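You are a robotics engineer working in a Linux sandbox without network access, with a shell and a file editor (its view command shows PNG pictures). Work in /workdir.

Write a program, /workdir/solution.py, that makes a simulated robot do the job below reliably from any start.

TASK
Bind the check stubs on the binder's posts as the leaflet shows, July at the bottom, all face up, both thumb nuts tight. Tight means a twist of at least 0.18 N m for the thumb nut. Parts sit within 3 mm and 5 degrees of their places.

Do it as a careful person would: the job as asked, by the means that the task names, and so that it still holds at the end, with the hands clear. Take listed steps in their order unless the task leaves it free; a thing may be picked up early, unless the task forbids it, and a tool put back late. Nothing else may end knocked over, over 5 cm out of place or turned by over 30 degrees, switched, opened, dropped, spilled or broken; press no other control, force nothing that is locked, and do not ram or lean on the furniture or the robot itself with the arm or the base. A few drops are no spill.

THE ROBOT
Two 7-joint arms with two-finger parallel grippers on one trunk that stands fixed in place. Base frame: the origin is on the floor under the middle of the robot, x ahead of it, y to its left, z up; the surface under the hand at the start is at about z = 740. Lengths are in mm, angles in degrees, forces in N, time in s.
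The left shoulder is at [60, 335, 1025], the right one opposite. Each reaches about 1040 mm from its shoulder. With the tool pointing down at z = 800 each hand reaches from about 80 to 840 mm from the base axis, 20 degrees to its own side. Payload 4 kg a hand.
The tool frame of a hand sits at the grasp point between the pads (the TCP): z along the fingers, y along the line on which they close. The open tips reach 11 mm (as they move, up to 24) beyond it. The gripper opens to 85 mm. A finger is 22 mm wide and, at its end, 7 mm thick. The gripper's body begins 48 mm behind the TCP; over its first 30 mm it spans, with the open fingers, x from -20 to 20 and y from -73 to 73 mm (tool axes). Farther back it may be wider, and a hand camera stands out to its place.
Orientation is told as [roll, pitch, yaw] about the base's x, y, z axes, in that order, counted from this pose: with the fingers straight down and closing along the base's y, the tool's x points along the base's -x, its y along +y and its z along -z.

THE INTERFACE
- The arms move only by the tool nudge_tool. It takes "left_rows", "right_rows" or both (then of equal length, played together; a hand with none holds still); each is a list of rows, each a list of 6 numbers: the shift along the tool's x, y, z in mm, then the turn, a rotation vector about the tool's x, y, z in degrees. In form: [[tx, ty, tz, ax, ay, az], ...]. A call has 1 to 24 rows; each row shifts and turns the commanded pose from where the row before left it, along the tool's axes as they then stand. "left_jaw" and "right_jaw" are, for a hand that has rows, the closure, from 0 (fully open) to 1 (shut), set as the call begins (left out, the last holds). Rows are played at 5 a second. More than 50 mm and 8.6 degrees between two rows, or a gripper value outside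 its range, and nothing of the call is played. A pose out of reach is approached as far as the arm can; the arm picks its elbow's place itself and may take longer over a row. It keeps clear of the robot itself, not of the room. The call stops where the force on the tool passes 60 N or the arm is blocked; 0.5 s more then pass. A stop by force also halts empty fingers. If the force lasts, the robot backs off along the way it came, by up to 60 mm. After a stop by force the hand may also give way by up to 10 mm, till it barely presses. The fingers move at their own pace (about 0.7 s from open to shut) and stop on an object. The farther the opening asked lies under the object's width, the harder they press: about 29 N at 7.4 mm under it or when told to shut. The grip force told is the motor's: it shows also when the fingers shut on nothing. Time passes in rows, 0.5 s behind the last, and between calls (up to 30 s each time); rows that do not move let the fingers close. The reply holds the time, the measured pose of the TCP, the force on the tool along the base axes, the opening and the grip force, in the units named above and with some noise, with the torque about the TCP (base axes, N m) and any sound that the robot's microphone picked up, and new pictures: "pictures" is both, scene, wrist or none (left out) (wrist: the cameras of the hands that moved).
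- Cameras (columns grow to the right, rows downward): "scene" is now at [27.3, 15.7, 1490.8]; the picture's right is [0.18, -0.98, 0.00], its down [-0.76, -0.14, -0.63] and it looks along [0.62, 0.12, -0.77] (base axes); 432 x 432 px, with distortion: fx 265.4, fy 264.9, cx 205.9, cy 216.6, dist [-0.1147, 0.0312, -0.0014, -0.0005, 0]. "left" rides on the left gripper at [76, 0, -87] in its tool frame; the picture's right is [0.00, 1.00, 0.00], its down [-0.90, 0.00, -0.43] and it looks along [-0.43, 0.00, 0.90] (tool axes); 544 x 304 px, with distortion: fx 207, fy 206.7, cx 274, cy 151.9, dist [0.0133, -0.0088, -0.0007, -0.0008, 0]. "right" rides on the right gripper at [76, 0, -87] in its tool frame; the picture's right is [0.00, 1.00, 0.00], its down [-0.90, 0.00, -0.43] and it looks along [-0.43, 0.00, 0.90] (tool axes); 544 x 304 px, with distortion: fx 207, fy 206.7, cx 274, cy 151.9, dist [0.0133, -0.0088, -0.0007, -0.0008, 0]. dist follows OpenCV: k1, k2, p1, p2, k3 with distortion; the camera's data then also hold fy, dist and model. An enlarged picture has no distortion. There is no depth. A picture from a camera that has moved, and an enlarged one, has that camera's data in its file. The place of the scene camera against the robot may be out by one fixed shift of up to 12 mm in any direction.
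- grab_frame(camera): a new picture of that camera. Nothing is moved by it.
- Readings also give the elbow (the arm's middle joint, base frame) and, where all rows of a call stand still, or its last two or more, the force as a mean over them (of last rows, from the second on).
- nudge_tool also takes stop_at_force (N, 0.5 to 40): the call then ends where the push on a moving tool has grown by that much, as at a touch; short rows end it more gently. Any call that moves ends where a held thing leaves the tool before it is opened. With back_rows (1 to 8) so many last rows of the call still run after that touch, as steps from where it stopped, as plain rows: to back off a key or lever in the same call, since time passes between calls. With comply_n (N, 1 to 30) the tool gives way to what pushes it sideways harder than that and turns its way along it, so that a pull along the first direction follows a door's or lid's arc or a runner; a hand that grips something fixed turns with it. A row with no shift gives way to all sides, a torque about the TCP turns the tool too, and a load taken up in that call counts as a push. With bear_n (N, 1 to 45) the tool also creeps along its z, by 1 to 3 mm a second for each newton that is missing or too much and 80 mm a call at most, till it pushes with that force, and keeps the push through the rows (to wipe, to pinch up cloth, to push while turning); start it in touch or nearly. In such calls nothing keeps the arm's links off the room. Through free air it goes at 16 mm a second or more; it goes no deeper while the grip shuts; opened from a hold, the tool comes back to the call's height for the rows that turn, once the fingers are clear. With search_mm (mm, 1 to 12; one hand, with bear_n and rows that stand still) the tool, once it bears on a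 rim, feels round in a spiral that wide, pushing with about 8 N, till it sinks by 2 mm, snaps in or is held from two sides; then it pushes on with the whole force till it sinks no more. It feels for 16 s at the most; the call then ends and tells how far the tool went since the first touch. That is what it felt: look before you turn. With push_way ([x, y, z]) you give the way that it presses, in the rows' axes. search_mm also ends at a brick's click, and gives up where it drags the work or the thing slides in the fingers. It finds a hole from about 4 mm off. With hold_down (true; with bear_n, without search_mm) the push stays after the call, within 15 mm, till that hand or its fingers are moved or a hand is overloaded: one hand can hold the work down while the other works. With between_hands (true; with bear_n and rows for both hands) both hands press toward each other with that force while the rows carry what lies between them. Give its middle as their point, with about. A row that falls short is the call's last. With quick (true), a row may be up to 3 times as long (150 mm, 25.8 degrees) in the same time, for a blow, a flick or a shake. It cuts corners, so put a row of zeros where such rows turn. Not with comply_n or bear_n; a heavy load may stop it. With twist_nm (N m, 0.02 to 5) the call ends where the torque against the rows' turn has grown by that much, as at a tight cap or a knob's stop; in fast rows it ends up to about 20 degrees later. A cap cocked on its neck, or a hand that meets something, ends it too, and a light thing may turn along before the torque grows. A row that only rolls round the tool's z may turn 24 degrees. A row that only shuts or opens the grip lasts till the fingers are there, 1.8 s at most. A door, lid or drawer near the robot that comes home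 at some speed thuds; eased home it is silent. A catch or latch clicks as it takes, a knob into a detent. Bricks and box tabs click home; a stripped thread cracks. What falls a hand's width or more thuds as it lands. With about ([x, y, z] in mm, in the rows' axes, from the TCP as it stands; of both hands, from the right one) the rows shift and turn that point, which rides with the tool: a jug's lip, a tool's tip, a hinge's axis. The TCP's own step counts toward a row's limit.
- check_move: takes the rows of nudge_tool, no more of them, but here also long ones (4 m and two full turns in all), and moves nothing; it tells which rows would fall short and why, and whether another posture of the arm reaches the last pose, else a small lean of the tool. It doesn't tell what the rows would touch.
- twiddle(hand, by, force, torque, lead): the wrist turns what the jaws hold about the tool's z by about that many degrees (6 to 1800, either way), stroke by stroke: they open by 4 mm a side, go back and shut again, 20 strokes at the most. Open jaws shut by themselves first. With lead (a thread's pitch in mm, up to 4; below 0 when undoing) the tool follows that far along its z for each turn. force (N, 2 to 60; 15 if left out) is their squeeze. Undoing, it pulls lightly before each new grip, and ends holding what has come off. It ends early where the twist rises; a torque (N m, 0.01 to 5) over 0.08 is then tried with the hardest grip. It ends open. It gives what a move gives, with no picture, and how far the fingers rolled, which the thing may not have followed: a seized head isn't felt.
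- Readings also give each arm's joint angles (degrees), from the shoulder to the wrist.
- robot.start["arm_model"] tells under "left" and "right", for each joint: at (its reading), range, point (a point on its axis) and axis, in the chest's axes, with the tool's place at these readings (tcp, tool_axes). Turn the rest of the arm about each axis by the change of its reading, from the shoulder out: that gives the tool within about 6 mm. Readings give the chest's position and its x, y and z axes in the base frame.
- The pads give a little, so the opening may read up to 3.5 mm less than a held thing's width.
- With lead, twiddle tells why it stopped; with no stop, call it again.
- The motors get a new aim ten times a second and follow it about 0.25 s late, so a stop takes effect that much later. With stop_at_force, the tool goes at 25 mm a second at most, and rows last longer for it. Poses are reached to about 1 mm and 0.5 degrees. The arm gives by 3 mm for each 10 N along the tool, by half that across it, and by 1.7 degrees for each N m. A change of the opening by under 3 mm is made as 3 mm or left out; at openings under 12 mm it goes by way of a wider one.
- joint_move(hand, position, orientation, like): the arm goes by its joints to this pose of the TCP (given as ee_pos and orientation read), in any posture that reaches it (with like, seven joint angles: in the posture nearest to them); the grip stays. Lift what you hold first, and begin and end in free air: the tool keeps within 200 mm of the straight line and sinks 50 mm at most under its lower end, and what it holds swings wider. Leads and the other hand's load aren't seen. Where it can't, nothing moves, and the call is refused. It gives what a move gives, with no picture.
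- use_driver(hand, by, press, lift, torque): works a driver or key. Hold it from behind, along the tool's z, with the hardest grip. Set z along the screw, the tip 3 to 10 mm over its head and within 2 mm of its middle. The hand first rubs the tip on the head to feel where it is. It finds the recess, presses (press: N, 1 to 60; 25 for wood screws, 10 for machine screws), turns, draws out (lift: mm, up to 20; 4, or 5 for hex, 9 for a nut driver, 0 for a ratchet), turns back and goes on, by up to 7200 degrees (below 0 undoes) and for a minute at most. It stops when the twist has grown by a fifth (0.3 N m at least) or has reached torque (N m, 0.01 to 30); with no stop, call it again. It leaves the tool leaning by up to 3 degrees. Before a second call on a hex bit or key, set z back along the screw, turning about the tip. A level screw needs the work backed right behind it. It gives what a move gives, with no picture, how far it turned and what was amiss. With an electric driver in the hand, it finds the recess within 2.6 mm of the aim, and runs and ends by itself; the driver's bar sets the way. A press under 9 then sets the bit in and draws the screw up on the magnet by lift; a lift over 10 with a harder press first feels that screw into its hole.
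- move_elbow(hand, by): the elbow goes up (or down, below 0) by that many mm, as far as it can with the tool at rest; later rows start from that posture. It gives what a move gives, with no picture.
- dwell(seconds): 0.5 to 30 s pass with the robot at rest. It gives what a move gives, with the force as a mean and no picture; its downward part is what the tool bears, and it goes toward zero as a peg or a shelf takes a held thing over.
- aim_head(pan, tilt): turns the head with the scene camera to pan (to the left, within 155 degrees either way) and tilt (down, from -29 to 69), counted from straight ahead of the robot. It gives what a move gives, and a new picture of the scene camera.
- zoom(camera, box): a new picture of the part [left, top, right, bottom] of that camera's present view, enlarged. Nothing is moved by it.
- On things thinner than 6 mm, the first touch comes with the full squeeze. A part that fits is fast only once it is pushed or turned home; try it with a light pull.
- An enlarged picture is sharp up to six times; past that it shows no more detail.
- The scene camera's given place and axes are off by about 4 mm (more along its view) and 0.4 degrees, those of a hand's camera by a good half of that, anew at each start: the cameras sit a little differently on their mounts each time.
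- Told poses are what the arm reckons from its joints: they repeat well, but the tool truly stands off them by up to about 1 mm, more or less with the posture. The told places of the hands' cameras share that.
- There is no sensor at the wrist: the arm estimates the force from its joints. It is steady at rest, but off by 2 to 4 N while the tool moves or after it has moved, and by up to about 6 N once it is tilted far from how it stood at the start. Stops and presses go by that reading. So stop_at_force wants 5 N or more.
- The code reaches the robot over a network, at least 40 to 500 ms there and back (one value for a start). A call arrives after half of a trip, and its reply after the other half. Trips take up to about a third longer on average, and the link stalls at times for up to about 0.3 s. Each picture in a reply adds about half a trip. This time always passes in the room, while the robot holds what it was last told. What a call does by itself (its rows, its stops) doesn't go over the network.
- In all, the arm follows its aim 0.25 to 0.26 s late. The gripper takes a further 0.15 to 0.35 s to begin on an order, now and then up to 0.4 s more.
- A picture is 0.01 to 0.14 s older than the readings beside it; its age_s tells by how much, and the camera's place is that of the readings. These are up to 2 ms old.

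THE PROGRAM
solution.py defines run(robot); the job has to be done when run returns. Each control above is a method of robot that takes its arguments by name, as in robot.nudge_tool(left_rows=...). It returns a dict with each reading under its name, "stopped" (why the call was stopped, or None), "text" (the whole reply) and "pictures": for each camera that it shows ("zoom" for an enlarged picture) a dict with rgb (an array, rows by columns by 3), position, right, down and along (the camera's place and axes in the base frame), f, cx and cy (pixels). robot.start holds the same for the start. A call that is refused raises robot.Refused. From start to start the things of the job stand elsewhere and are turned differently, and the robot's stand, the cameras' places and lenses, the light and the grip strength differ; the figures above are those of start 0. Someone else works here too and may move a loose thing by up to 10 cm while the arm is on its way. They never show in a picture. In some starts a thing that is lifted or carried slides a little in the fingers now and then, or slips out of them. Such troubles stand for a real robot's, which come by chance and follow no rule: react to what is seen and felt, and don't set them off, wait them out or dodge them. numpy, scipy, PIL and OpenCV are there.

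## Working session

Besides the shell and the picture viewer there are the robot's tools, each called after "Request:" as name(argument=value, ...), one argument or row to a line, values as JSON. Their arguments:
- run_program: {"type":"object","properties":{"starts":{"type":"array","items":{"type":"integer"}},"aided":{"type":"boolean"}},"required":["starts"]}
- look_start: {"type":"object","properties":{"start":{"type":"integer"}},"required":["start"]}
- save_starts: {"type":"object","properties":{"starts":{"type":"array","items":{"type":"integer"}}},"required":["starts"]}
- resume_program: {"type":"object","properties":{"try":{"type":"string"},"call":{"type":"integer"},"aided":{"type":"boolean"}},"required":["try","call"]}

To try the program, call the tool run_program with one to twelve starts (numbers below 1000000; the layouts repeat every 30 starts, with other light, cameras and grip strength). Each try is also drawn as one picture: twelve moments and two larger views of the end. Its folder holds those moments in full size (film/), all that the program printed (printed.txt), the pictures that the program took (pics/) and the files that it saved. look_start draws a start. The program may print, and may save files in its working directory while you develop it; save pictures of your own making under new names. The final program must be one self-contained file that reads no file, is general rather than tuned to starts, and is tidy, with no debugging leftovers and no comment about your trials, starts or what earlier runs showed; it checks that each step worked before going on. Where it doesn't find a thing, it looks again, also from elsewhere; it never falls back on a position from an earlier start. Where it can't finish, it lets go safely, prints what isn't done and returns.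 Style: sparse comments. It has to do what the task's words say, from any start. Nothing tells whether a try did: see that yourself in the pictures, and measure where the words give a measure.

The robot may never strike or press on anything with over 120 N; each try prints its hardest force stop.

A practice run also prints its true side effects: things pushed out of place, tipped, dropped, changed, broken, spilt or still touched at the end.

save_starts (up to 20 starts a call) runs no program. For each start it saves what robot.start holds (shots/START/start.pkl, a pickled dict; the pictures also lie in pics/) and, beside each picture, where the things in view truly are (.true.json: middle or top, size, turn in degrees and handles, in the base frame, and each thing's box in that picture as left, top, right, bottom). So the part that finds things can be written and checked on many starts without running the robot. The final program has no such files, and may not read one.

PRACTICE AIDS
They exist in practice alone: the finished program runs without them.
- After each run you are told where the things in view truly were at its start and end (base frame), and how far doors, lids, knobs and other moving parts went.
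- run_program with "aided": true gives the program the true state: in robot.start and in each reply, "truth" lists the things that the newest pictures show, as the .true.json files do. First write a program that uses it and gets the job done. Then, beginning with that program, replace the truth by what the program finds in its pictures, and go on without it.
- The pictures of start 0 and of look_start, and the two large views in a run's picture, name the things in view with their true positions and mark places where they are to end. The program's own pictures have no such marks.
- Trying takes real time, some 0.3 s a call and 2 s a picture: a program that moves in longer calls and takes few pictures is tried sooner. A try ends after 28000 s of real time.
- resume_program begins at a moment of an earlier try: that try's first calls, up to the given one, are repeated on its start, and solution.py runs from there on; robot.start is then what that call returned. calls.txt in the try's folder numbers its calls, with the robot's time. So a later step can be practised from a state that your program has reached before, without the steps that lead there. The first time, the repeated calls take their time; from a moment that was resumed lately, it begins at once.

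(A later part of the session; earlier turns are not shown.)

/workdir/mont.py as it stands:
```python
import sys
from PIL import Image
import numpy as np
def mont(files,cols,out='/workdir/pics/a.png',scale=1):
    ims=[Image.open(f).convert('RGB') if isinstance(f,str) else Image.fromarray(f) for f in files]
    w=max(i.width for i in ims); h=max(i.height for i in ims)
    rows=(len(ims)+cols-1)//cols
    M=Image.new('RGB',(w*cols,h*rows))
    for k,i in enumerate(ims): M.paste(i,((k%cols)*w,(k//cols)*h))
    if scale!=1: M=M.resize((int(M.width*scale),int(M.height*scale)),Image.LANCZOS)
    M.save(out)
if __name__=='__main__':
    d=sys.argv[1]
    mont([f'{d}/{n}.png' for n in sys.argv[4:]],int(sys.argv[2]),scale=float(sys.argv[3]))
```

Request:
run_program(
  starts=[100,101,102,103,104,105,106,107],
)

```text
start 100: the program ran to its end; ended at 1318 s after 636 calls; force stops 0; side effects: none; picture: runs/034_start100/film.png
truly, at the start (base frame, mm): binder back middle [520.0, -6.0, 790.0], turned -78.0 degrees; july stub bundle middle [507.0, -341.0, 757.0], turned -91.0 degrees; august stub bundle middle [422.0, 351.0, 757.0], turned -95.0 degrees; september stub bundle middle [424.0, -182.0, 757.0], turned -95.0 degrees; third quarter divider middle [501.0, 184.0, 753.0], turned -92.0 degrees; october stub bundle middle [514.0, 344.0, 757.0], turned -94.0 degrees; november stub bundle middle [416.0, -335.0, 757.0], turned -94.0 degrees; december stub bundle middle [410.0, 198.0, 757.0], turned -98.0 degrees; fourth quarter divider middle [516.0, -193.0, 753.0], turned -91.0 degrees; binder cover middle [605.0, 337.0, 754.0], turned -95.0 degrees; post washer middle [666.0, 226.0, 743.0], turned -137.0 degrees; post washer middle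 [701.0, 311.0, 743.0], turned 101.0 degrees; thumb nut middle [614.0, -138.0, 751.0], turned -35.0 degrees; thumb nut middle [581.0, -286.0, 751.0], turned 68.0 degrees; right stub tray middle [512.0, -267.0, 746.0], turned -93.0 degrees; left stub tray middle [507.0, 264.0, 746.0], turned -95.0 degrees
truly, at the end (base frame, mm): binder back middle [523.0, -5.0, 790.0], turned -82.0 degrees; july stub bundle middle [523.0, -4.0, 753.0], turned -82.0 degrees; august stub bundle middle [523.0, -4.0, 764.0], turned -82.0 degrees; september stub bundle middle [523.0, -6.0, 775.0], turned -82.0 degrees; third quarter divider middle [523.0, -11.0, 781.0], turned -82.0 degrees; october stub bundle middle [523.0, -5.0, 788.0], turned -82.0 degrees; november stub bundle middle [523.0, -5.0, 799.0], turned -82.0 degrees; december stub bundle middle [522.0, -4.0, 810.0], turned -82.0 degrees; fourth quarter divider middle [524.0, -11.0, 816.0], turned -82.0 degrees; binder cover middle [522.0, -5.0, 819.0], turned -82.0 degrees; post washer middle [544.0, -42.0, 824.0], turned 171.0 degrees; post washer middle [533.0, 37.0, 824.0], turned 68.0 degrees; thumb nut middle [544.0, -42.0, 834.0], turned 159.0 degrees; thumb nut middle [533.0, 37.0, 834.0], turned -22.0 degrees; right stub tray middle [512.0, -267.0, 746.0], turned -93.0 degrees; left stub tray middle [506.0, 264.0, 746.0], turned -95.0 degrees

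start 101: the program ran to its end; ended at 1231 s after 661 calls; force stops 0; side effects: none; picture: runs/034_start101/film.png
truly, at the start (base frame, mm): binder back middle [549.0, 59.0, 790.0], turned -96.0 degrees; july stub bundle middle [566.0, -326.0, 757.0], turned -93.0 degrees; august stub bundle middle [470.0, 387.0, 757.0], turned -89.0 degrees; september stub bundle middle [489.0, -164.0, 757.0], turned -97.0 degrees; third quarter divider middle [564.0, 228.0, 753.0], turned -86.0 degrees; october stub bundle middle [562.0, 388.0, 757.0], turned -88.0 degrees; november stub bundle middle [475.0, -318.0, 757.0], turned -96.0 degrees; december stub bundle middle [472.0, 233.0, 757.0], turned -92.0 degrees; fourth quarter divider middle [581.0, -179.0, 753.0], turned -93.0 degrees; binder cover middle [654.0, 389.0, 754.0], turned -89.0 degrees; post washer middle [691.0, 243.0, 747.0], turned 95.0 degrees; post washer middle [780.0, 324.0, 743.0], turned -145.0 degrees; thumb nut middle [714.0, -166.0, 751.0], turned -50.0 degrees; thumb nut middle [643.0, -244.0, 751.0], turned -124.0 degrees; left stub tray middle [563.0, 308.0, 746.0], turned -89.0 degrees; right stub tray middle [574.0, -253.0, 746.0], turned -95.0 degrees
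truly, at the end (base frame, mm): binder back middle [552.0, 61.0, 790.0], turned -101.0 degrees; july stub bundle middle [552.0, 61.0, 753.0], turned -101.0 degrees; august stub bundle middle [552.0, 62.0, 764.0], turned -101.0 degrees; september stub bundle middle [552.0, 62.0, 775.0], turned -101.0 degrees; third quarter divider middle [551.0, 55.0, 781.0], turned -101.0 degrees; october stub bundle middle [551.0, 61.0, 788.0], turned -101.0 degrees; november stub bundle middle [551.0, 61.0, 799.0], turned -101.0 degrees; december stub bundle middle [551.0, 62.0, 810.0], turned -101.0 degrees; fourth quarter divider middle [550.0, 56.0, 816.0], turned -101.0 degrees; binder cover middle [551.0, 61.0, 819.0], turned -101.0 degrees; post washer middle [575.0, 98.0, 824.0], turned 76.0 degrees; post washer middle [559.0, 19.0, 824.0], turned 174.0 degrees; thumb nut middle [559.0, 19.0, 834.0], turned -172.0 degrees; thumb nut middle [575.0, 97.0, 834.0], turned 176.0 degrees; left stub tray middle [563.0, 308.0, 746.0], turned -89.0 degrees; right stub tray middle [574.0, -253.0, 746.0], turned -95.0 degrees

start 102: the program ran to its end; ended at 1318 s after 767 calls; force stops 0; side effects: none; picture: runs/034_start102/film.png
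truly, at the start (base frame, mm): binder back middle [481.0, 83.0, 790.0], turned 173.0 degrees; july stub bundle middle [467.0, -263.0, 757.0], turned -91.0 degrees; august stub bundle middle [367.0, 393.0, 757.0], turned -88.0 degrees; september stub bundle middle [383.0, -105.0, 757.0], turned -95.0 degrees; third quarter divider middle [465.0, 236.0, 753.0], turned -85.0 degrees; october stub bundle middle [459.0, 396.0, 757.0], turned -87.0 degrees; november stub bundle middle [375.0, -259.0, 757.0], turned -94.0 degrees; december stub bundle middle [373.0, 239.0, 757.0], turned -91.0 degrees; fourth quarter divider middle [475.0, -116.0, 753.0], turned -91.0 degrees; binder cover middle [551.0, 400.0, 754.0], turned -88.0 degrees; post washer middle [562.0, 326.0, 747.0], turned 84.0 degrees; post washer middle [586.0, 229.0, 747.0], turned 6.0 degrees; thumb nut middle [600.0, -164.0, 751.0], turned -34.0 degrees; thumb nut middle [561.0, -257.0, 751.0], turned -18.0 degrees; right stub tray middle [471.0, -189.0, 746.0], turned -93.0 degrees; left stub tray middle [462.0, 316.0, 746.0], turned -88.0 degrees
truly, at the end (base frame, mm): binder back middle [485.0, 80.0, 790.0], turned 172.0 degrees; july stub bundle middle [485.0, 81.0, 753.0], turned 172.0 degrees; august stub bundle middle [485.0, 80.0, 764.0], turned 172.0 degrees; september stub bundle middle [485.0, 81.0, 775.0], turned 172.0 degrees; third quarter divider middle [479.0, 82.0, 781.0], turned 172.0 degrees; october stub bundle middle [485.0, 81.0, 788.0], turned 172.0 degrees; november stub bundle middle [485.0, 80.0, 799.0], turned 173.0 degrees; december stub bundle middle [485.0, 81.0, 810.0], turned 172.0 degrees; fourth quarter divider middle [478.0, 81.0, 816.0], turned 172.0 degrees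; binder cover middle [485.0, 81.0, 819.0], turned 172.0 degrees; post washer middle [522.0, 60.0, 824.0], turned -18.0 degrees; thumb nut middle [443.0, 70.0, 834.0], turned -144.0 degrees; thumb nut middle [522.0, 59.0, 834.0], turned -69.0 degrees; left stub tray middle [462.0, 316.0, 746.0], turned -88.0 degrees; right stub tray middle [471.0, -189.0, 746.0], turned -93.0 degrees
Trying again: stopped in row 14 (right hand): the held thing left the tool; the commanded pose is now the measured one
Trying again: stopped in row 9 (right hand): the held thing left the tool; the commanded pose is now the measured one
Trying again: there was no room to take the November stubs

start 103: the program ran to its end; ended at 994 s after 577 calls; force stops 0; side effects: none; picture: runs/034_start103/film.png
truly, at the start (base frame, mm): binder back middle [449.0, -85.0, 790.0], turned -78.0 degrees; july stub bundle middle [471.0, -451.0, 757.0], turned -86.0 degrees; august stub bundle middle [378.0, 250.0, 757.0], turned -90.0 degrees; september stub bundle middle [373.0, -300.0, 757.0], turned -90.0 degrees; third quarter divider middle [470.0, 90.0, 753.0], turned -87.0 degrees; october stub bundle middle [470.0, 250.0, 757.0], turned -89.0 degrees; november stub bundle middle [379.0, -454.0, 757.0], turned -89.0 degrees; december stub bundle middle [378.0, 96.0, 757.0], turned -93.0 degrees; fourth quarter divider middle [466.0, -303.0, 753.0], turned -86.0 degrees; binder cover middle [562.0, 250.0, 754.0], turned -90.0 degrees; post washer middle [605.0, 204.0, 747.0], turned 59.0 degrees; post washer middle [631.0, 115.0, 743.0], turned 55.0 degrees; thumb nut middle [592.0, -345.0, 751.0], turned -140.0 degrees; thumb nut middle [540.0, -485.0, 751.0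], turned -75.0 degrees; right stub tray middle [468.0, -377.0, 746.0], turned -88.0 degrees; left stub tray middle [470.0, 170.0, 746.0], turned -90.0 degrees
truly, at the end (base frame, mm): binder back middle [452.0, -86.0, 790.0], turned -81.0 degrees; july stub bundle middle [453.0, -86.0, 753.0], turned -80.0 degrees; august stub bundle middle [452.0, -86.0, 764.0], turned -80.0 degrees; september stub bundle middle [453.0, -86.0, 775.0], turned -81.0 degrees; third quarter divider middle [453.0, -92.0, 781.0], turned -81.0 degrees; october stub bundle middle [453.0, -86.0, 788.0], turned -81.0 degrees; november stub bundle middle [452.0, -85.0, 799.0], turned -81.0 degrees; december stub bundle middle [452.0, -85.0, 810.0], turned -81.0 degrees; fourth quarter divider middle [453.0, -92.0, 816.0], turned -81.0 degrees; binder cover middle [452.0, -86.0, 819.0], turned -81.0 degrees; post washer middle [461.0, -44.0, 824.0], turned 35.0 degrees; post washer middle [474.0, -123.0, 824.0], turned 24.0 degrees; thumb nut middle [474.0, -123.0, 834.0], turned 115.0 degrees; thumb nut middle [461.0, -44.0, 834.0], turned -108.0 degrees; right stub tray middle [468.0, -377.0, 746.0], turned -88.0 degrees; left stub tray middle [470.0, 170.0, 746.0], turned -90.0 degrees

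start 104: the program ran to its end; ended at 1100 s after 585 calls; force stops 0; side effects: none; picture: runs/034_start104/film.png
truly, at the start (base frame, mm): binder back middle [551.0, 65.0, 790.0], turned 5.0 degrees; july stub bundle middle [567.0, -287.0, 757.0], turned -93.0 degrees; august stub bundle middle [478.0, 400.0, 757.0], turned -90.0 degrees; september stub bundle middle [489.0, -125.0, 757.0], turned -97.0 degrees; third quarter divider middle [570.0, 240.0, 753.0], turned -87.0 degrees; october stub bundle middle [570.0, 400.0, 757.0], turned -89.0 degrees; november stub bundle middle [476.0, -279.0, 757.0], turned -96.0 degrees; december stub bundle middle [478.0, 246.0, 757.0], turned -93.0 degrees; fourth quarter divider middle [580.0, -139.0, 753.0], turned -93.0 degrees; binder cover middle [662.0, 400.0, 754.0], turned -90.0 degrees; post washer middle [733.0, 379.0, 743.0], turned -82.0 degrees; post washer middle [645.0, 198.0, 747.0], turned -164.0 degrees; thumb nut middle [698.0, -125.0, 751.0], turned 19.0 degrees; thumb nut middle [647.0, -253.0, 751.0], turned 141.0 degrees; right stub tray middle [574.0, -213.0, 746.0], turned -95.0 degrees; left stub tray middle [570.0, 320.0, 746.0], turned -90.0 degrees
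truly, at the end (base frame, mm): binder back middle [551.0, 67.0, 790.0], turned 4.0 degrees; july stub bundle middle [551.0, 67.0, 753.0], turned 4.0 degrees; august stub bundle middle [551.0, 68.0, 764.0], turned 4.0 degrees; september stub bundle middle [551.0, 67.0, 775.0], turned 4.0 degrees; third quarter divider middle [557.0, 67.0, 781.0], turned 4.0 degrees; october stub bundle middle [551.0, 67.0, 788.0], turned 5.0 degrees; november stub bundle middle [551.0, 67.0, 799.0], turned 4.0 degrees; december stub bundle middle [551.0, 66.0, 810.0], turned 5.0 degrees; fourth quarter divider middle [557.0, 68.0, 816.0], turned 5.0 degrees; binder cover middle [552.0, 67.0, 819.0], turned 5.0 degrees; post washer middle [590.0, 86.0, 824.0], turned -107.0 degrees; post washer middle [510.0, 80.0, 824.0], turned 179.0 degrees; thumb nut middle [510.0, 80.0, 834.0], turned -64.0 degrees; thumb nut middle [590.0, 86.0, 834.0], turned -7.0 degrees; left stub tray middle [570.0, 320.0, 746.0], turned -90.0 degrees; right stub tray middle [574.0, -213.0, 746.0], turned -95.0 degrees

start 105: the program ran to its end; ended at 1280 s after 693 calls; force stops 0; side effects: none; picture: runs/034_start105/film.png
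truly, at the start (base frame, mm): binder back middle [448.0, -125.0, 790.0], turned -146.0 degrees; july stub bundle middle [463.0, -469.0, 757.0], turned -89.0 degrees; august stub bundle middle [378.0, 250.0, 757.0], turned -90.0 degrees; september stub bundle middle [375.0, -313.0, 757.0], turned -93.0 degrees; third quarter divider middle [470.0, 90.0, 753.0], turned -87.0 degrees; october stub bundle middle [470.0, 250.0, 757.0], turned -89.0 degrees; november stub bundle middle [371.0, -467.0, 757.0], turned -92.0 degrees; december stub bundle middle [378.0, 96.0, 757.0], turned -93.0 degrees; fourth quarter divider middle [467.0, -321.0, 753.0], turned -89.0 degrees; binder cover middle [562.0, 250.0, 754.0], turned -90.0 degrees; post washer middle [569.0, 54.0, 747.0], turned 76.0 degrees; thumb nut middle [570.0, -318.0, 751.0], turned 99.0 degrees; thumb nut middle [580.0, -409.0, 751.0], turned 151.0 degrees; right stub tray middle [465.0, -395.0, 746.0], turned -91.0 degrees; left stub tray middle [470.0, 170.0, 746.0], turned -90.0 degrees
truly, at the end (base frame, mm): binder back middle [449.0, -126.0, 790.0], turned -150.0 degrees; july stub bundle middle [449.0, -126.0, 753.0], turned -150.0 degrees; august stub bundle middle [450.0, -126.0, 764.0], turned -150.0 degrees; september stub bundle middle [449.0, -126.0, 775.0], turned -150.0 degrees; third quarter divider middle [444.0, -129.0, 781.0], turned -150.0 degrees; october stub bundle middle [450.0, -126.0, 788.0], turned -150.0 degrees; november stub bundle middle [449.0, -126.0, 799.0], turned -149.0 degrees; december stub bundle middle [450.0, -126.0, 810.0], turned -150.0 degrees; fourth quarter divider middle [444.0, -129.0, 816.0], turned -150.0 degrees; binder cover middle [450.0,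 -126.0, 819.0], turned -149.0 degrees; post washer middle [492.0, -119.0, 824.0], turned 48.0 degrees; thumb nut middle [492.0, -120.0, 834.0], turned 43.0 degrees; thumb nut middle [423.0, -160.0, 834.0], turned 27.0 degrees; right stub tray middle [465.0, -395.0, 746.0], turned -91.0 degrees; left stub tray middle [470.0, 170.0, 746.0], turned -90.0 degrees
Trying again: stopped in row 9 (right hand): the held thing left the tool; the commanded pose is now the measured one
Trying again: stopped in row 5 (left hand): the held thing left the tool; the commanded pose is now the measured one

start 106: the program ran to its end; ended at 1230 s after 671 calls; force stops 0; side effects: none; picture: runs/034_start106/film.png
truly, at the start (base frame, mm): binder back middle [570.0, -114.0, 790.0], turned 103.0 degrees; july stub bundle middle [520.0, -444.0, 757.0], turned -88.0 degrees; august stub bundle middle [428.0, 250.0, 757.0], turned -90.0 degrees; september stub bundle middle [428.0, -290.0, 757.0], turned -92.0 degrees; third quarter divider middle [520.0, 90.0, 753.0], turned -87.0 degrees; october stub bundle middle [520.0, 250.0, 757.0], turned -89.0 degrees; november stub bundle middle [428.0, -444.0, 757.0], turned -91.0 degrees; december stub bundle middle [428.0, 96.0, 757.0], turned -93.0 degrees; fourth quarter divider middle [520.0, -296.0, 753.0], turned -88.0 degrees; binder cover middle [612.0, 250.0, 754.0], turned -90.0 degrees; post washer middle [703.0, 200.0, 743.0], turned 49.0 degrees; post washer middle [687.0, 102.0, 743.0], turned 122.0 degrees; thumb nut middle [640.0, -388.0, 751.0], turned -73.0 degrees; thumb nut middle [635.0, -445.0, 751.0], turned 64.0 degrees; right stub tray middle [520.0, -370.0, 746.0], turned -90.0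 degrees; left stub tray middle [520.0, 170.0, 746.0], turned -90.0 degrees
truly, at the end (base frame, mm): binder back middle [570.0, -113.0, 790.0], turned 101.0 degrees; july stub bundle middle [571.0, -114.0, 753.0], turned 101.0 degrees; august stub bundle middle [570.0, -113.0, 764.0], turned 101.0 degrees; september stub bundle middle [569.0, -114.0, 775.0], turned 101.0 degrees; third quarter divider middle [569.0, -107.0, 781.0], turned 101.0 degrees; october stub bundle middle [570.0, -113.0, 788.0], turned 100.0 degrees; november stub bundle middle [571.0, -113.0, 799.0], turned 101.0 degrees; december stub bundle middle [571.0, -113.0, 810.0], turned 101.0 degrees; fourth quarter divider middle [569.0, -108.0, 816.0], turned 101.0 degrees; binder cover middle [570.0, -113.0, 819.0], turned 101.0 degrees; post washer middle [547.0, -77.0, 824.0], turned 29.0 degrees; post washer middle [562.0, -155.0, 824.0], turned 82.0 degrees; thumb nut middle [547.0, -77.0, 834.0], turned -170.0 degrees; thumb nut middle [562.0, -155.0, 834.0], turned -17.0 degrees; right stub tray middle [520.0, -370.0, 746.0], turned -90.0 degrees

start 107: the program ran to its end; ended at 1162 s after 609 calls; force stops 0; side effects: none; picture: runs/034_start107/film.png
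truly, at the start (base frame, mm): binder back middle [502.0, 54.0, 790.0], turned 46.0 degrees; july stub bundle middle [500.0, -296.0, 757.0], turned -93.0 degrees; august stub bundle middle [428.0, 400.0, 757.0], turned -90.0 degrees; september stub bundle middle [422.0, -134.0, 757.0], turned -97.0 degrees; third quarter divider middle [520.0, 240.0, 753.0], turned -87.0 degrees; october stub bundle middle [520.0, 400.0, 757.0], turned -89.0 degrees; november stub bundle middle [408.0, -287.0, 757.0], turned -96.0 degrees; december stub bundle middle [428.0, 246.0, 757.0], turned -93.0 degrees; fourth quarter divider middle [513.0, -148.0, 753.0], turned -93.0 degrees; binder cover middle [612.0, 400.0, 754.0], turned -90.0 degrees; post washer middle [636.0, 237.0, 747.0], turned 31.0 degrees; post washer middle [691.0, 265.0, 743.0], turned 55.0 degrees; thumb nut middle [644.0, -140.0, 751.0], turned 44.0 degrees; thumb nut middle [580.0, -206.0, 751.0], turned 21.0 degrees; right stub tray middle [506.0, -222.0, 746.0], turned -95.0 degrees; left stub tray middle [520.0, 320.0, 746.0], turned -90.0 degrees
truly, at the end (base frame, mm): binder back middle [505.0, 55.0, 790.0], turned 43.0 degrees; july stub bundle middle [505.0, 55.0, 753.0], turned 43.0 degrees; august stub bundle middle [506.0, 55.0, 764.0], turned 44.0 degrees; september stub bundle middle [506.0, 55.0, 775.0], turned 43.0 degrees; third quarter divider middle [509.0, 59.0, 781.0], turned 43.0 degrees; october stub bundle middle [505.0, 54.0, 788.0], turned 43.0 degrees; november stub bundle middle [506.0, 54.0, 799.0], turned 43.0 degrees; december stub bundle middle [505.0, 55.0, 810.0], turned 43.0 degrees; fourth quarter divider middle [510.0, 59.0, 816.0], turned 43.0 degrees; binder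 cover middle [505.0, 54.0, 819.0], turned 43.0 degrees; post washer middle [465.0, 39.0, 824.0], turned 3.0 degrees; post washer middle [523.0, 94.0, 824.0], turned 24.0 degrees; thumb nut middle [523.0, 94.0, 834.0], turned -83.0 degrees; thumb nut middle [465.0, 39.0, 834.0], turned -48.0 degrees; left stub tray middle [520.0, 320.0, 746.0], turned -90.0 degrees; right stub tray middle [506.0, -222.0, 746.0], turned -95.0 degrees
```

```bash
cd /workdir && cp solution.py solution_v4.py && cat t10.py m.py lv.py && cat mock.py t18.py | head -120; ls runs/033_start32 | grep -E "v11[3-6]"
```

```text
import pickle,numpy as np,core,glob,re,sys
from core import *
from PIL import Image
from mont import mont
def load(d,n):
    p,fix,ps=pickle.load(open(glob.glob(f'runs/{d}/v{n:03d}_*.pkl')[0],'rb')); return View(p,fix),ps
C=[('029_start2',(159,176,177,179,180),(495,137,743)),('029_start2',(183,187,188,190,191),(466,-3,753)),('029_start4',(218,220,221,222,223),(631,-15,829)),('029_start5',(196,199,202,205,207),(609,231,751)),('029_start7',(185,188,189,191,193),(602,-256,756))]
if __name__=='__main__':
  out=[]
  for d,ns,p in C:
    for n in ns:
        view,_=load(d,n)
        im,seen=view.patch(level(*p,-90),55,0.55)
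        out.append(np.uint8(np.clip(im*seen[...,None],0,255))[::-1])
  mont(out,5)
import sys,glob
from mont import mont
d=glob.glob(f'/workdir/runs/{sys.argv[1]}')[0]
fs=[glob.glob(f'{d}/v{int(n):03d}_*.jpg')[0] if n.isdigit() else f'{d}/{n}' for n in sys.argv[4:]]
mont(fs,int(sys.argv[2]),scale=float(sys.argv[3]))
import re,sys
def views(run,t0,t1,kinds=('far','survey','near','drag')):
    out=[];t=0
    for l in open(f'/workdir/runs/{run}/log.txt'):
        m=re.match(r'\s*([\d.]+) (\S+)',l); v=re.search(r' v(\d+)',l)
        if m and float(m.group(1))>0: t=float(m.group(1))
        if m and v and t0<=t<=t1 and m.group(2) in kinds: out.append((m.group(2)[0],int(v.group(1))))
    return out
if __name__=='__main__': print(' '.join(f'{a}{b}' for a,b in views(sys.argv[1],float(sys.argv[2]),float(sys.argv[3]))))
import pickle,numpy as np,core
from core import *
from tr import *
class R:
    class Refused(Exception): pass
def job(s):
    r=R(); r.start=pickle.load(open(f'/workdir/shots/{s%30}/start.pkl','rb'))
    core.note=lambda *a,**k:None
    j=Job(r)
    return j
from mock import *
from t10 import load
from mont import mont
import dbg,cv2
def setup(s,k):
    j=job(s); T=truth(s%30)
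    g=lambda n:[t for t in T if t['name'].startswith(n)][0]
    b=g('binder back'); j.binder=level(*b['centre'][:2],840,b['yaw'])@shift(0,16)
    j.leaflet=level(b['centre'][0]+200,b['centre'][1],740,-90)
    for i,sh in enumerate(j.sheets):
        t=g(dbg.NAMES[sh.name[:4]]); sh.home=level(*t['centre'][:2],752,t['yaw'])
        if i<=k: j.lifted.add(sh)
        if i<k: j.done.append(sh); j.stack=j.stack.plus(sh,None)
    return j
out=[]
for run,s,k,ns in (('031_start15',15,7,(86,91,96)),('031_start11',11,4,(65,81,97))):
    for n in ns:
        j=setup(s,k); part=j.sheets[k]
        view,ps=load(run,n); pose=ps[0]; hand=j.nearest(pose); hand.aim=view.told@inv(hand.mount)
        cl=j.clutter(view,part,pose); near,image=find_clutter.map
        tool=j.best_grip(hand,part,pose,cl)
        im=np.uint8(np.clip(image,0,255)).copy(); im[...,0]=np.maximum(im[...,0],near*255); 
        mid=apply(pose,(0,0,-part.thick/2))
        pts=apply(tool,fingertips(part.gape))
        for p in (pts-mid)[:,:2]/0.5+320: im[int(p[1]),int(p[0])]=(0,0,255)
        print(n,np.round(untwist(inv(pose)@tool)[:3],1),hindrance(cl(pts)))
        out.append(im[100:540,100:540][::-1])
mont(out,3)
v113_survey.jpg
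v113_survey.pkl
v114_far.jpg
v114_far.pkl
v115_far.jpg
v115_far.pkl
v116_survey.jpg
v116_survey.pkl
```

```bash
cd /workdir && cat dbg.py && python m.py 033_start32 2 1.0 114 125 130 113
```

```text
import numpy as np, pickle, time
from PIL import Image
N=[0]; T0=time.time(); LOG=None
NAMES={'July':'july','Augu':'august','Sept':'september','thir':'third','Octo':'october','Nove':'november','Dece':'december','four':'fourth','cove':'binder cover','wash':'post washer','thum':'thumb nut','bind':'binder back'}
def fmt(x):
    import core
    if isinstance(x,np.ndarray) and x.shape==(4,4): return fmt(np.r_[x[:3,3],core.yaw_of(x),core.tilt_of(x)])
    if isinstance(x,(np.ndarray,list,tuple)): return '['+' '.join(fmt(v) for v in x)+']'
    if isinstance(x,(float,np.floating)): return f'{x:.2f}' if abs(x)<10 else f'{x:.1f}'
    if x is None: return '-'
    return str(x)[:90]
def note(job,name,*vals,view=None,show=(),truth=None,quiet=False,scene=False,text=False):
    import core
    from viz import over
    global LOG
    if LOG is None: LOG=open('log.txt','a')
    rd={'t':0} if job is None else job.readings if hasattr(job,'readings') else job.hands[0].readings; tag=''
    if view is not None:
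        N[0]+=1; tag=f'v{N[0]:03d}'
        n=name.split()[0]
        pickle.dump((view.picture,core.inv(view.told)@view.pose,[p for p,o in show]),open(f'{tag}_{n}.pkl','wb'))
        Image.fromarray(over(view,show,1,tag+' '+name)).save(f'{tag}_{n}.jpg',quality=85)
    tr=''
    if truth is not None and 'truth' in job.robot.start:
        T=list(rd.get('truth',[]))
        if scene or not T:
            r=job.robot.grab_frame(camera='scene'); T=list(r.get('truth',[]))
            for h in job.hands:
                if core.apart(h.aim,h.rest)>5: T+=job.robot.grab_frame(camera=h.name).get('truth',[])
        else: T=[]
        tr=' TRUE '+' '.join(sorted({fmt([*t['centre'],t['yaw'],t['tilt']]) for t in T if t['name'].startswith(NAMES[truth.name[:4]])})) if T else ''
    line=f"{rd['t']:6.1f} {name} "+' '.join(fmt(v) for v in vals)+f' {tag}{tr}'
    if text: line+=' | '+' | '.join(l for l in rd['text'].split('\n') if l and not l.startswith(('left_','right_','chest','head','t:','truth')))[:330]
    LOG.write(line+'\n'); LOG.flush()
```

View /workdir/pics/a.png

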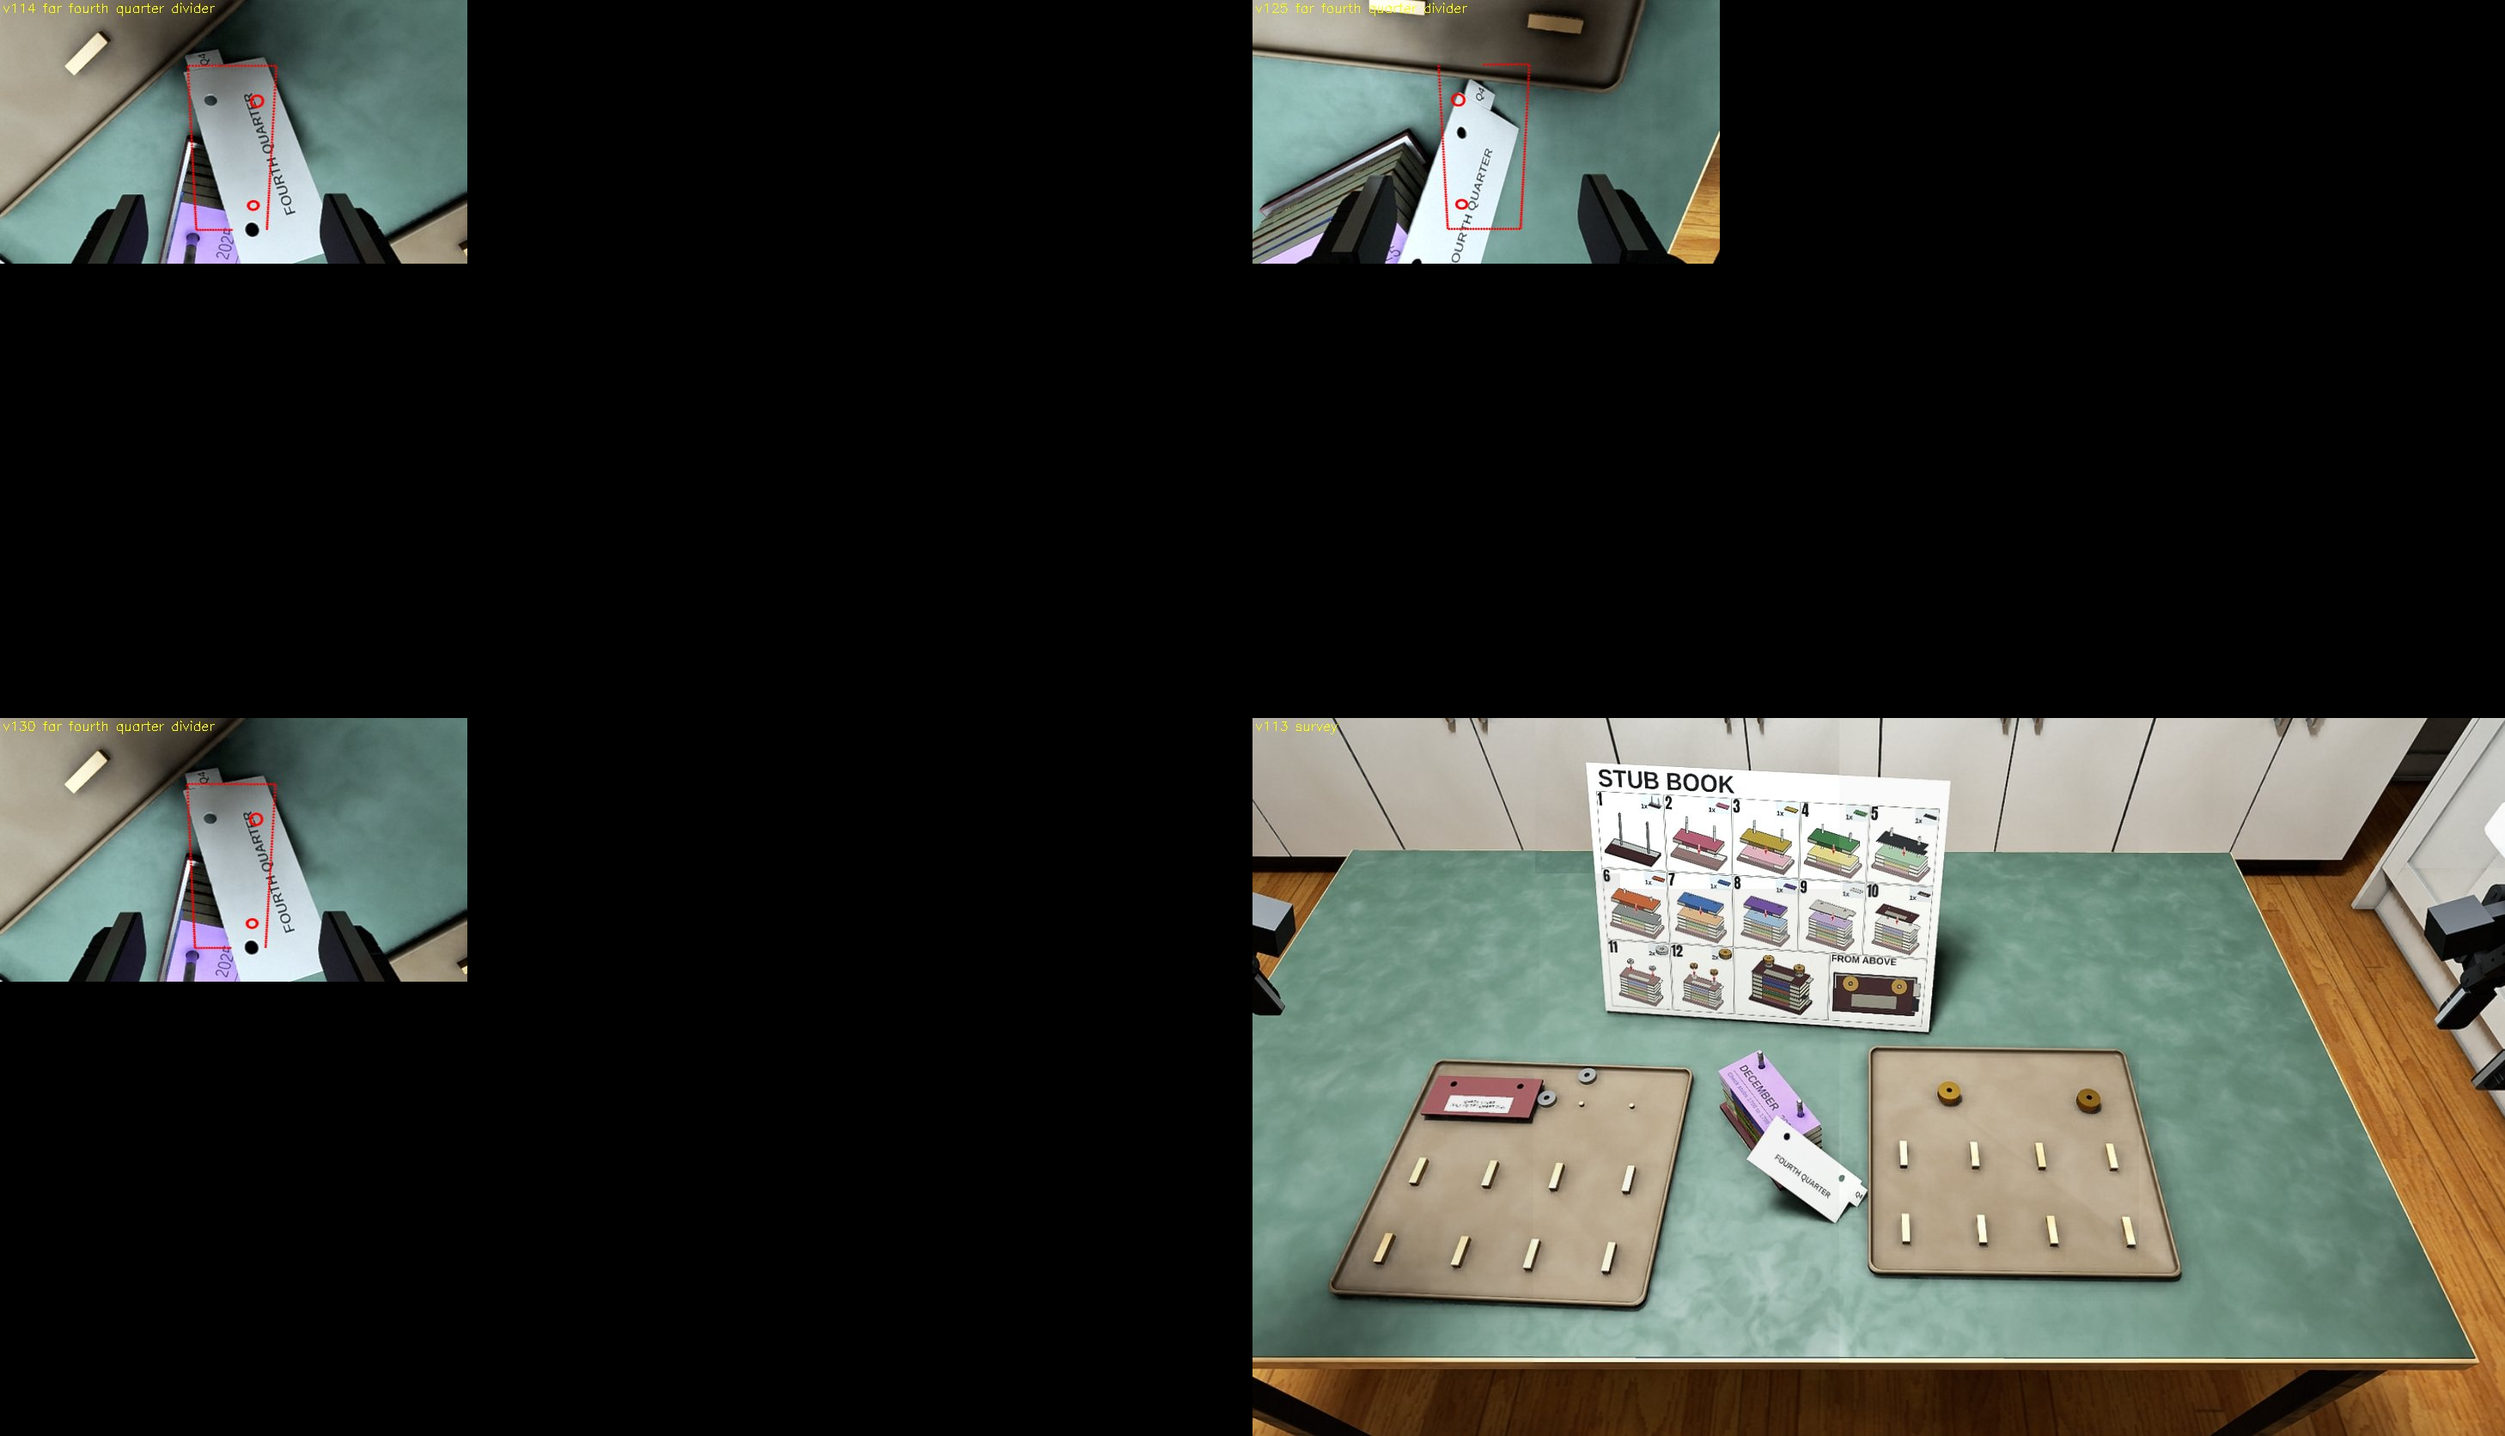

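```bash
cd /workdir && for d in runs/03[0-3]_* runs/02[89]_*; do if grep -q -E "^(ok|GAVE)" $d/printed.txt; then echo "$d: $(grep -E '^(ok|GAVE)' $d/printed.txt | cut -c1-40 | tr '\n' ';')"; fi; done; python -c "import cv2; print(cv2.__version__, hasattr(cv2,'approxPolyN'))"; nproc; cat mont.py viz.py lg.py
```

```text
runs/030_start4: ok July s flip 238;ok third  beside 630;ok Novemb beside 138;ok cover near 407;ok washer way 93;ok washer beside 373;ok thumb  edge 92;ok thumb  near 375;
runs/030_start7: ok July s flip 138;ok third  flip 181;GAVE UP Novemb beside the November stubs;GAVE UP cover near the cover could not b;ok washer beside 87;ok washer way 372;ok thumb  near 97;GAVE UP thumb  the thumb nut is not to b;
runs/030_start8: ok July s flip 313;ok third  flip 162;ok Novemb beside 126;ok cover sight 165;ok washer way 82;ok washer way 148;ok thumb  flip 129;ok thumb  flip 93;
runs/030_start9: ok July s flip 195;ok third  flip 192;ok Novemb beside 137;ok cover near 161;ok washer beside 91;ok washer near 261;ok thumb  edge 112;ok thumb  edge 257;
runs/033_start23: GAVE UP third  way the third quarter div;ok Novemb near 99;ok Decemb near 165;ok washer near 88;ok washer near 83;ok thumb  way 69;GAVE UP thumb  the thumb nut is not to b;
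runs/033_start26: ok August guess 41;ok Septem way 94;ok Octobe binder 63;ok Novemb guess 75;ok fourth near 209;ok cover guess 42;ok washer near 83;ok washer way 125;ok thumb  guess 40;ok thumb  beside 90;
runs/033_start27: ok July s way 204;ok Septem way 234;GAVE UP third  near the third quarter di;ok Octobe way 144;ok Novemb binder 86;ok cover way 132;ok washer sight 90;ok thumb  near 98;ok thumb  near 305;
runs/033_start28: ok July s sight 131;ok Septem sight 882;ok third  binder 82;ok Decemb way 215;ok fourth binder 73;ok cover near 159;ok washer near 97;GAVE UP washer the washer is not to be s;
runs/033_start31: ok July s way 237;GAVE UP Novemb near the November stubs i;GAVE UP Decemb the binder is not to be s;GAVE UP fourth binder the binder is not ;GAVE UP cover sight the binder is not to;ok washer way 80;ok washer binder 723;GAVE UP thumb  the thumb nut is not to b;
runs/033_start32: ok August way 105;ok third  way 96;ok Octobe beside 117;ok Novemb guess 77;GAVE UP fourth way the fourth quarter di;ok cover way 109;ok washer near 76;ok thumb  way 178;
runs/029_start1: GAVE UP third quarter divider the third ;GAVE UP October stubs the October stubs ;GAVE UP November stubs the November stub;GAVE UP December stubs the December stub;GAVE UP fourth quarter divider the fourt;GAVE UP cover the cover could not be put;
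runs/029_start2: GAVE UP washer the washer is not to be s;GAVE UP thumb nut the thumb nut is not t;
runs/029_start4: GAVE UP washer the washer could not be p;GAVE UP washer the washer could not be p;GAVE UP thumb nut the thumb nut is not t;
runs/029_start5: GAVE UP third quarter divider the third ;GAVE UP washer the washer is not to be s;
runs/029_start6: GAVE UP December stubs the December stub;
runs/029_start7: GAVE UP thumb nut the thumb nut is not t;
4.12.0 True
2
import sys
from PIL import Image
import numpy as np
def mont(files,cols,out='/workdir/pics/a.png',scale=1):
    ims=[Image.open(f).convert('RGB') if isinstance(f,str) else Image.fromarray(f) for f in files]
    w=max(i.width for i in ims); h=max(i.height for i in ims)
    rows=(len(ims)+cols-1)//cols
    M=Image.new('RGB',(w*cols,h*rows))
    for k,i in enumerate(ims): M.paste(i,((k%cols)*w,(k//cols)*h))
    if scale!=1: M=M.resize((int(M.width*scale),int(M.height*scale)),Image.LANCZOS)
    M.save(out)
if __name__=='__main__':
    d=sys.argv[1]
    mont([f'{d}/{n}.png' for n in sys.argv[4:]],int(sys.argv[2]),scale=float(sys.argv[3]))
import cv2, numpy as np, pickle
from core import *
from mont import mont
def L(n):
    p=pickle.load(open(n if n.endswith('.pkl') else n+'.pkl','rb'))
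    return p[0] if isinstance(p,tuple) else p
def over(view,items,scale=1,text=''):
    im=cv2.resize(view.rgb.astype(np.uint8),None,fx=scale,fy=scale,interpolation=cv2.INTER_CUBIC)
    for pose,outline in items:
        for u,v in (view.project(apply(pose,outline.mean(1)))+.5)*scale-.5:
            cv2.circle(im,(int(u*16),int(v*16)),12,(255,0,0),-1,cv2.LINE_AA,4)
    if text: cv2.putText(im,text,(3,14),0,.5,(255,255,0),1)
    return im
import sys,re,glob
d=glob.glob(f'/workdir/runs/{sys.argv[1]}')[0]; t0,t1=float(sys.argv[2]),float(sys.argv[3]); skip=sys.argv[4] if len(sys.argv)>4 else 'seated|sight|tip|locate|print|colour|missed|held|miss|enter'
t=0
for l in open(d+'/log.txt'):
    m=re.match(r'\s*([\d.]+) (\S+)',l)
    if not m: continue
    if float(m.group(1))>0: t=float(m.group(1))
    if t0<=t<=t1 and not re.fullmatch(skip,m.group(2)):
        l=re.sub(r'stopped in row \d+ \(\w+ hand\): the force on the tool changed.*','TOUCH',l.strip()).replace('Trying again: ','')
        l=re.sub(r'(\d{3})\.\d',r'\1',l)
        print(l[:int(sys.argv[5]) if len(sys.argv)>5 else 150])
```

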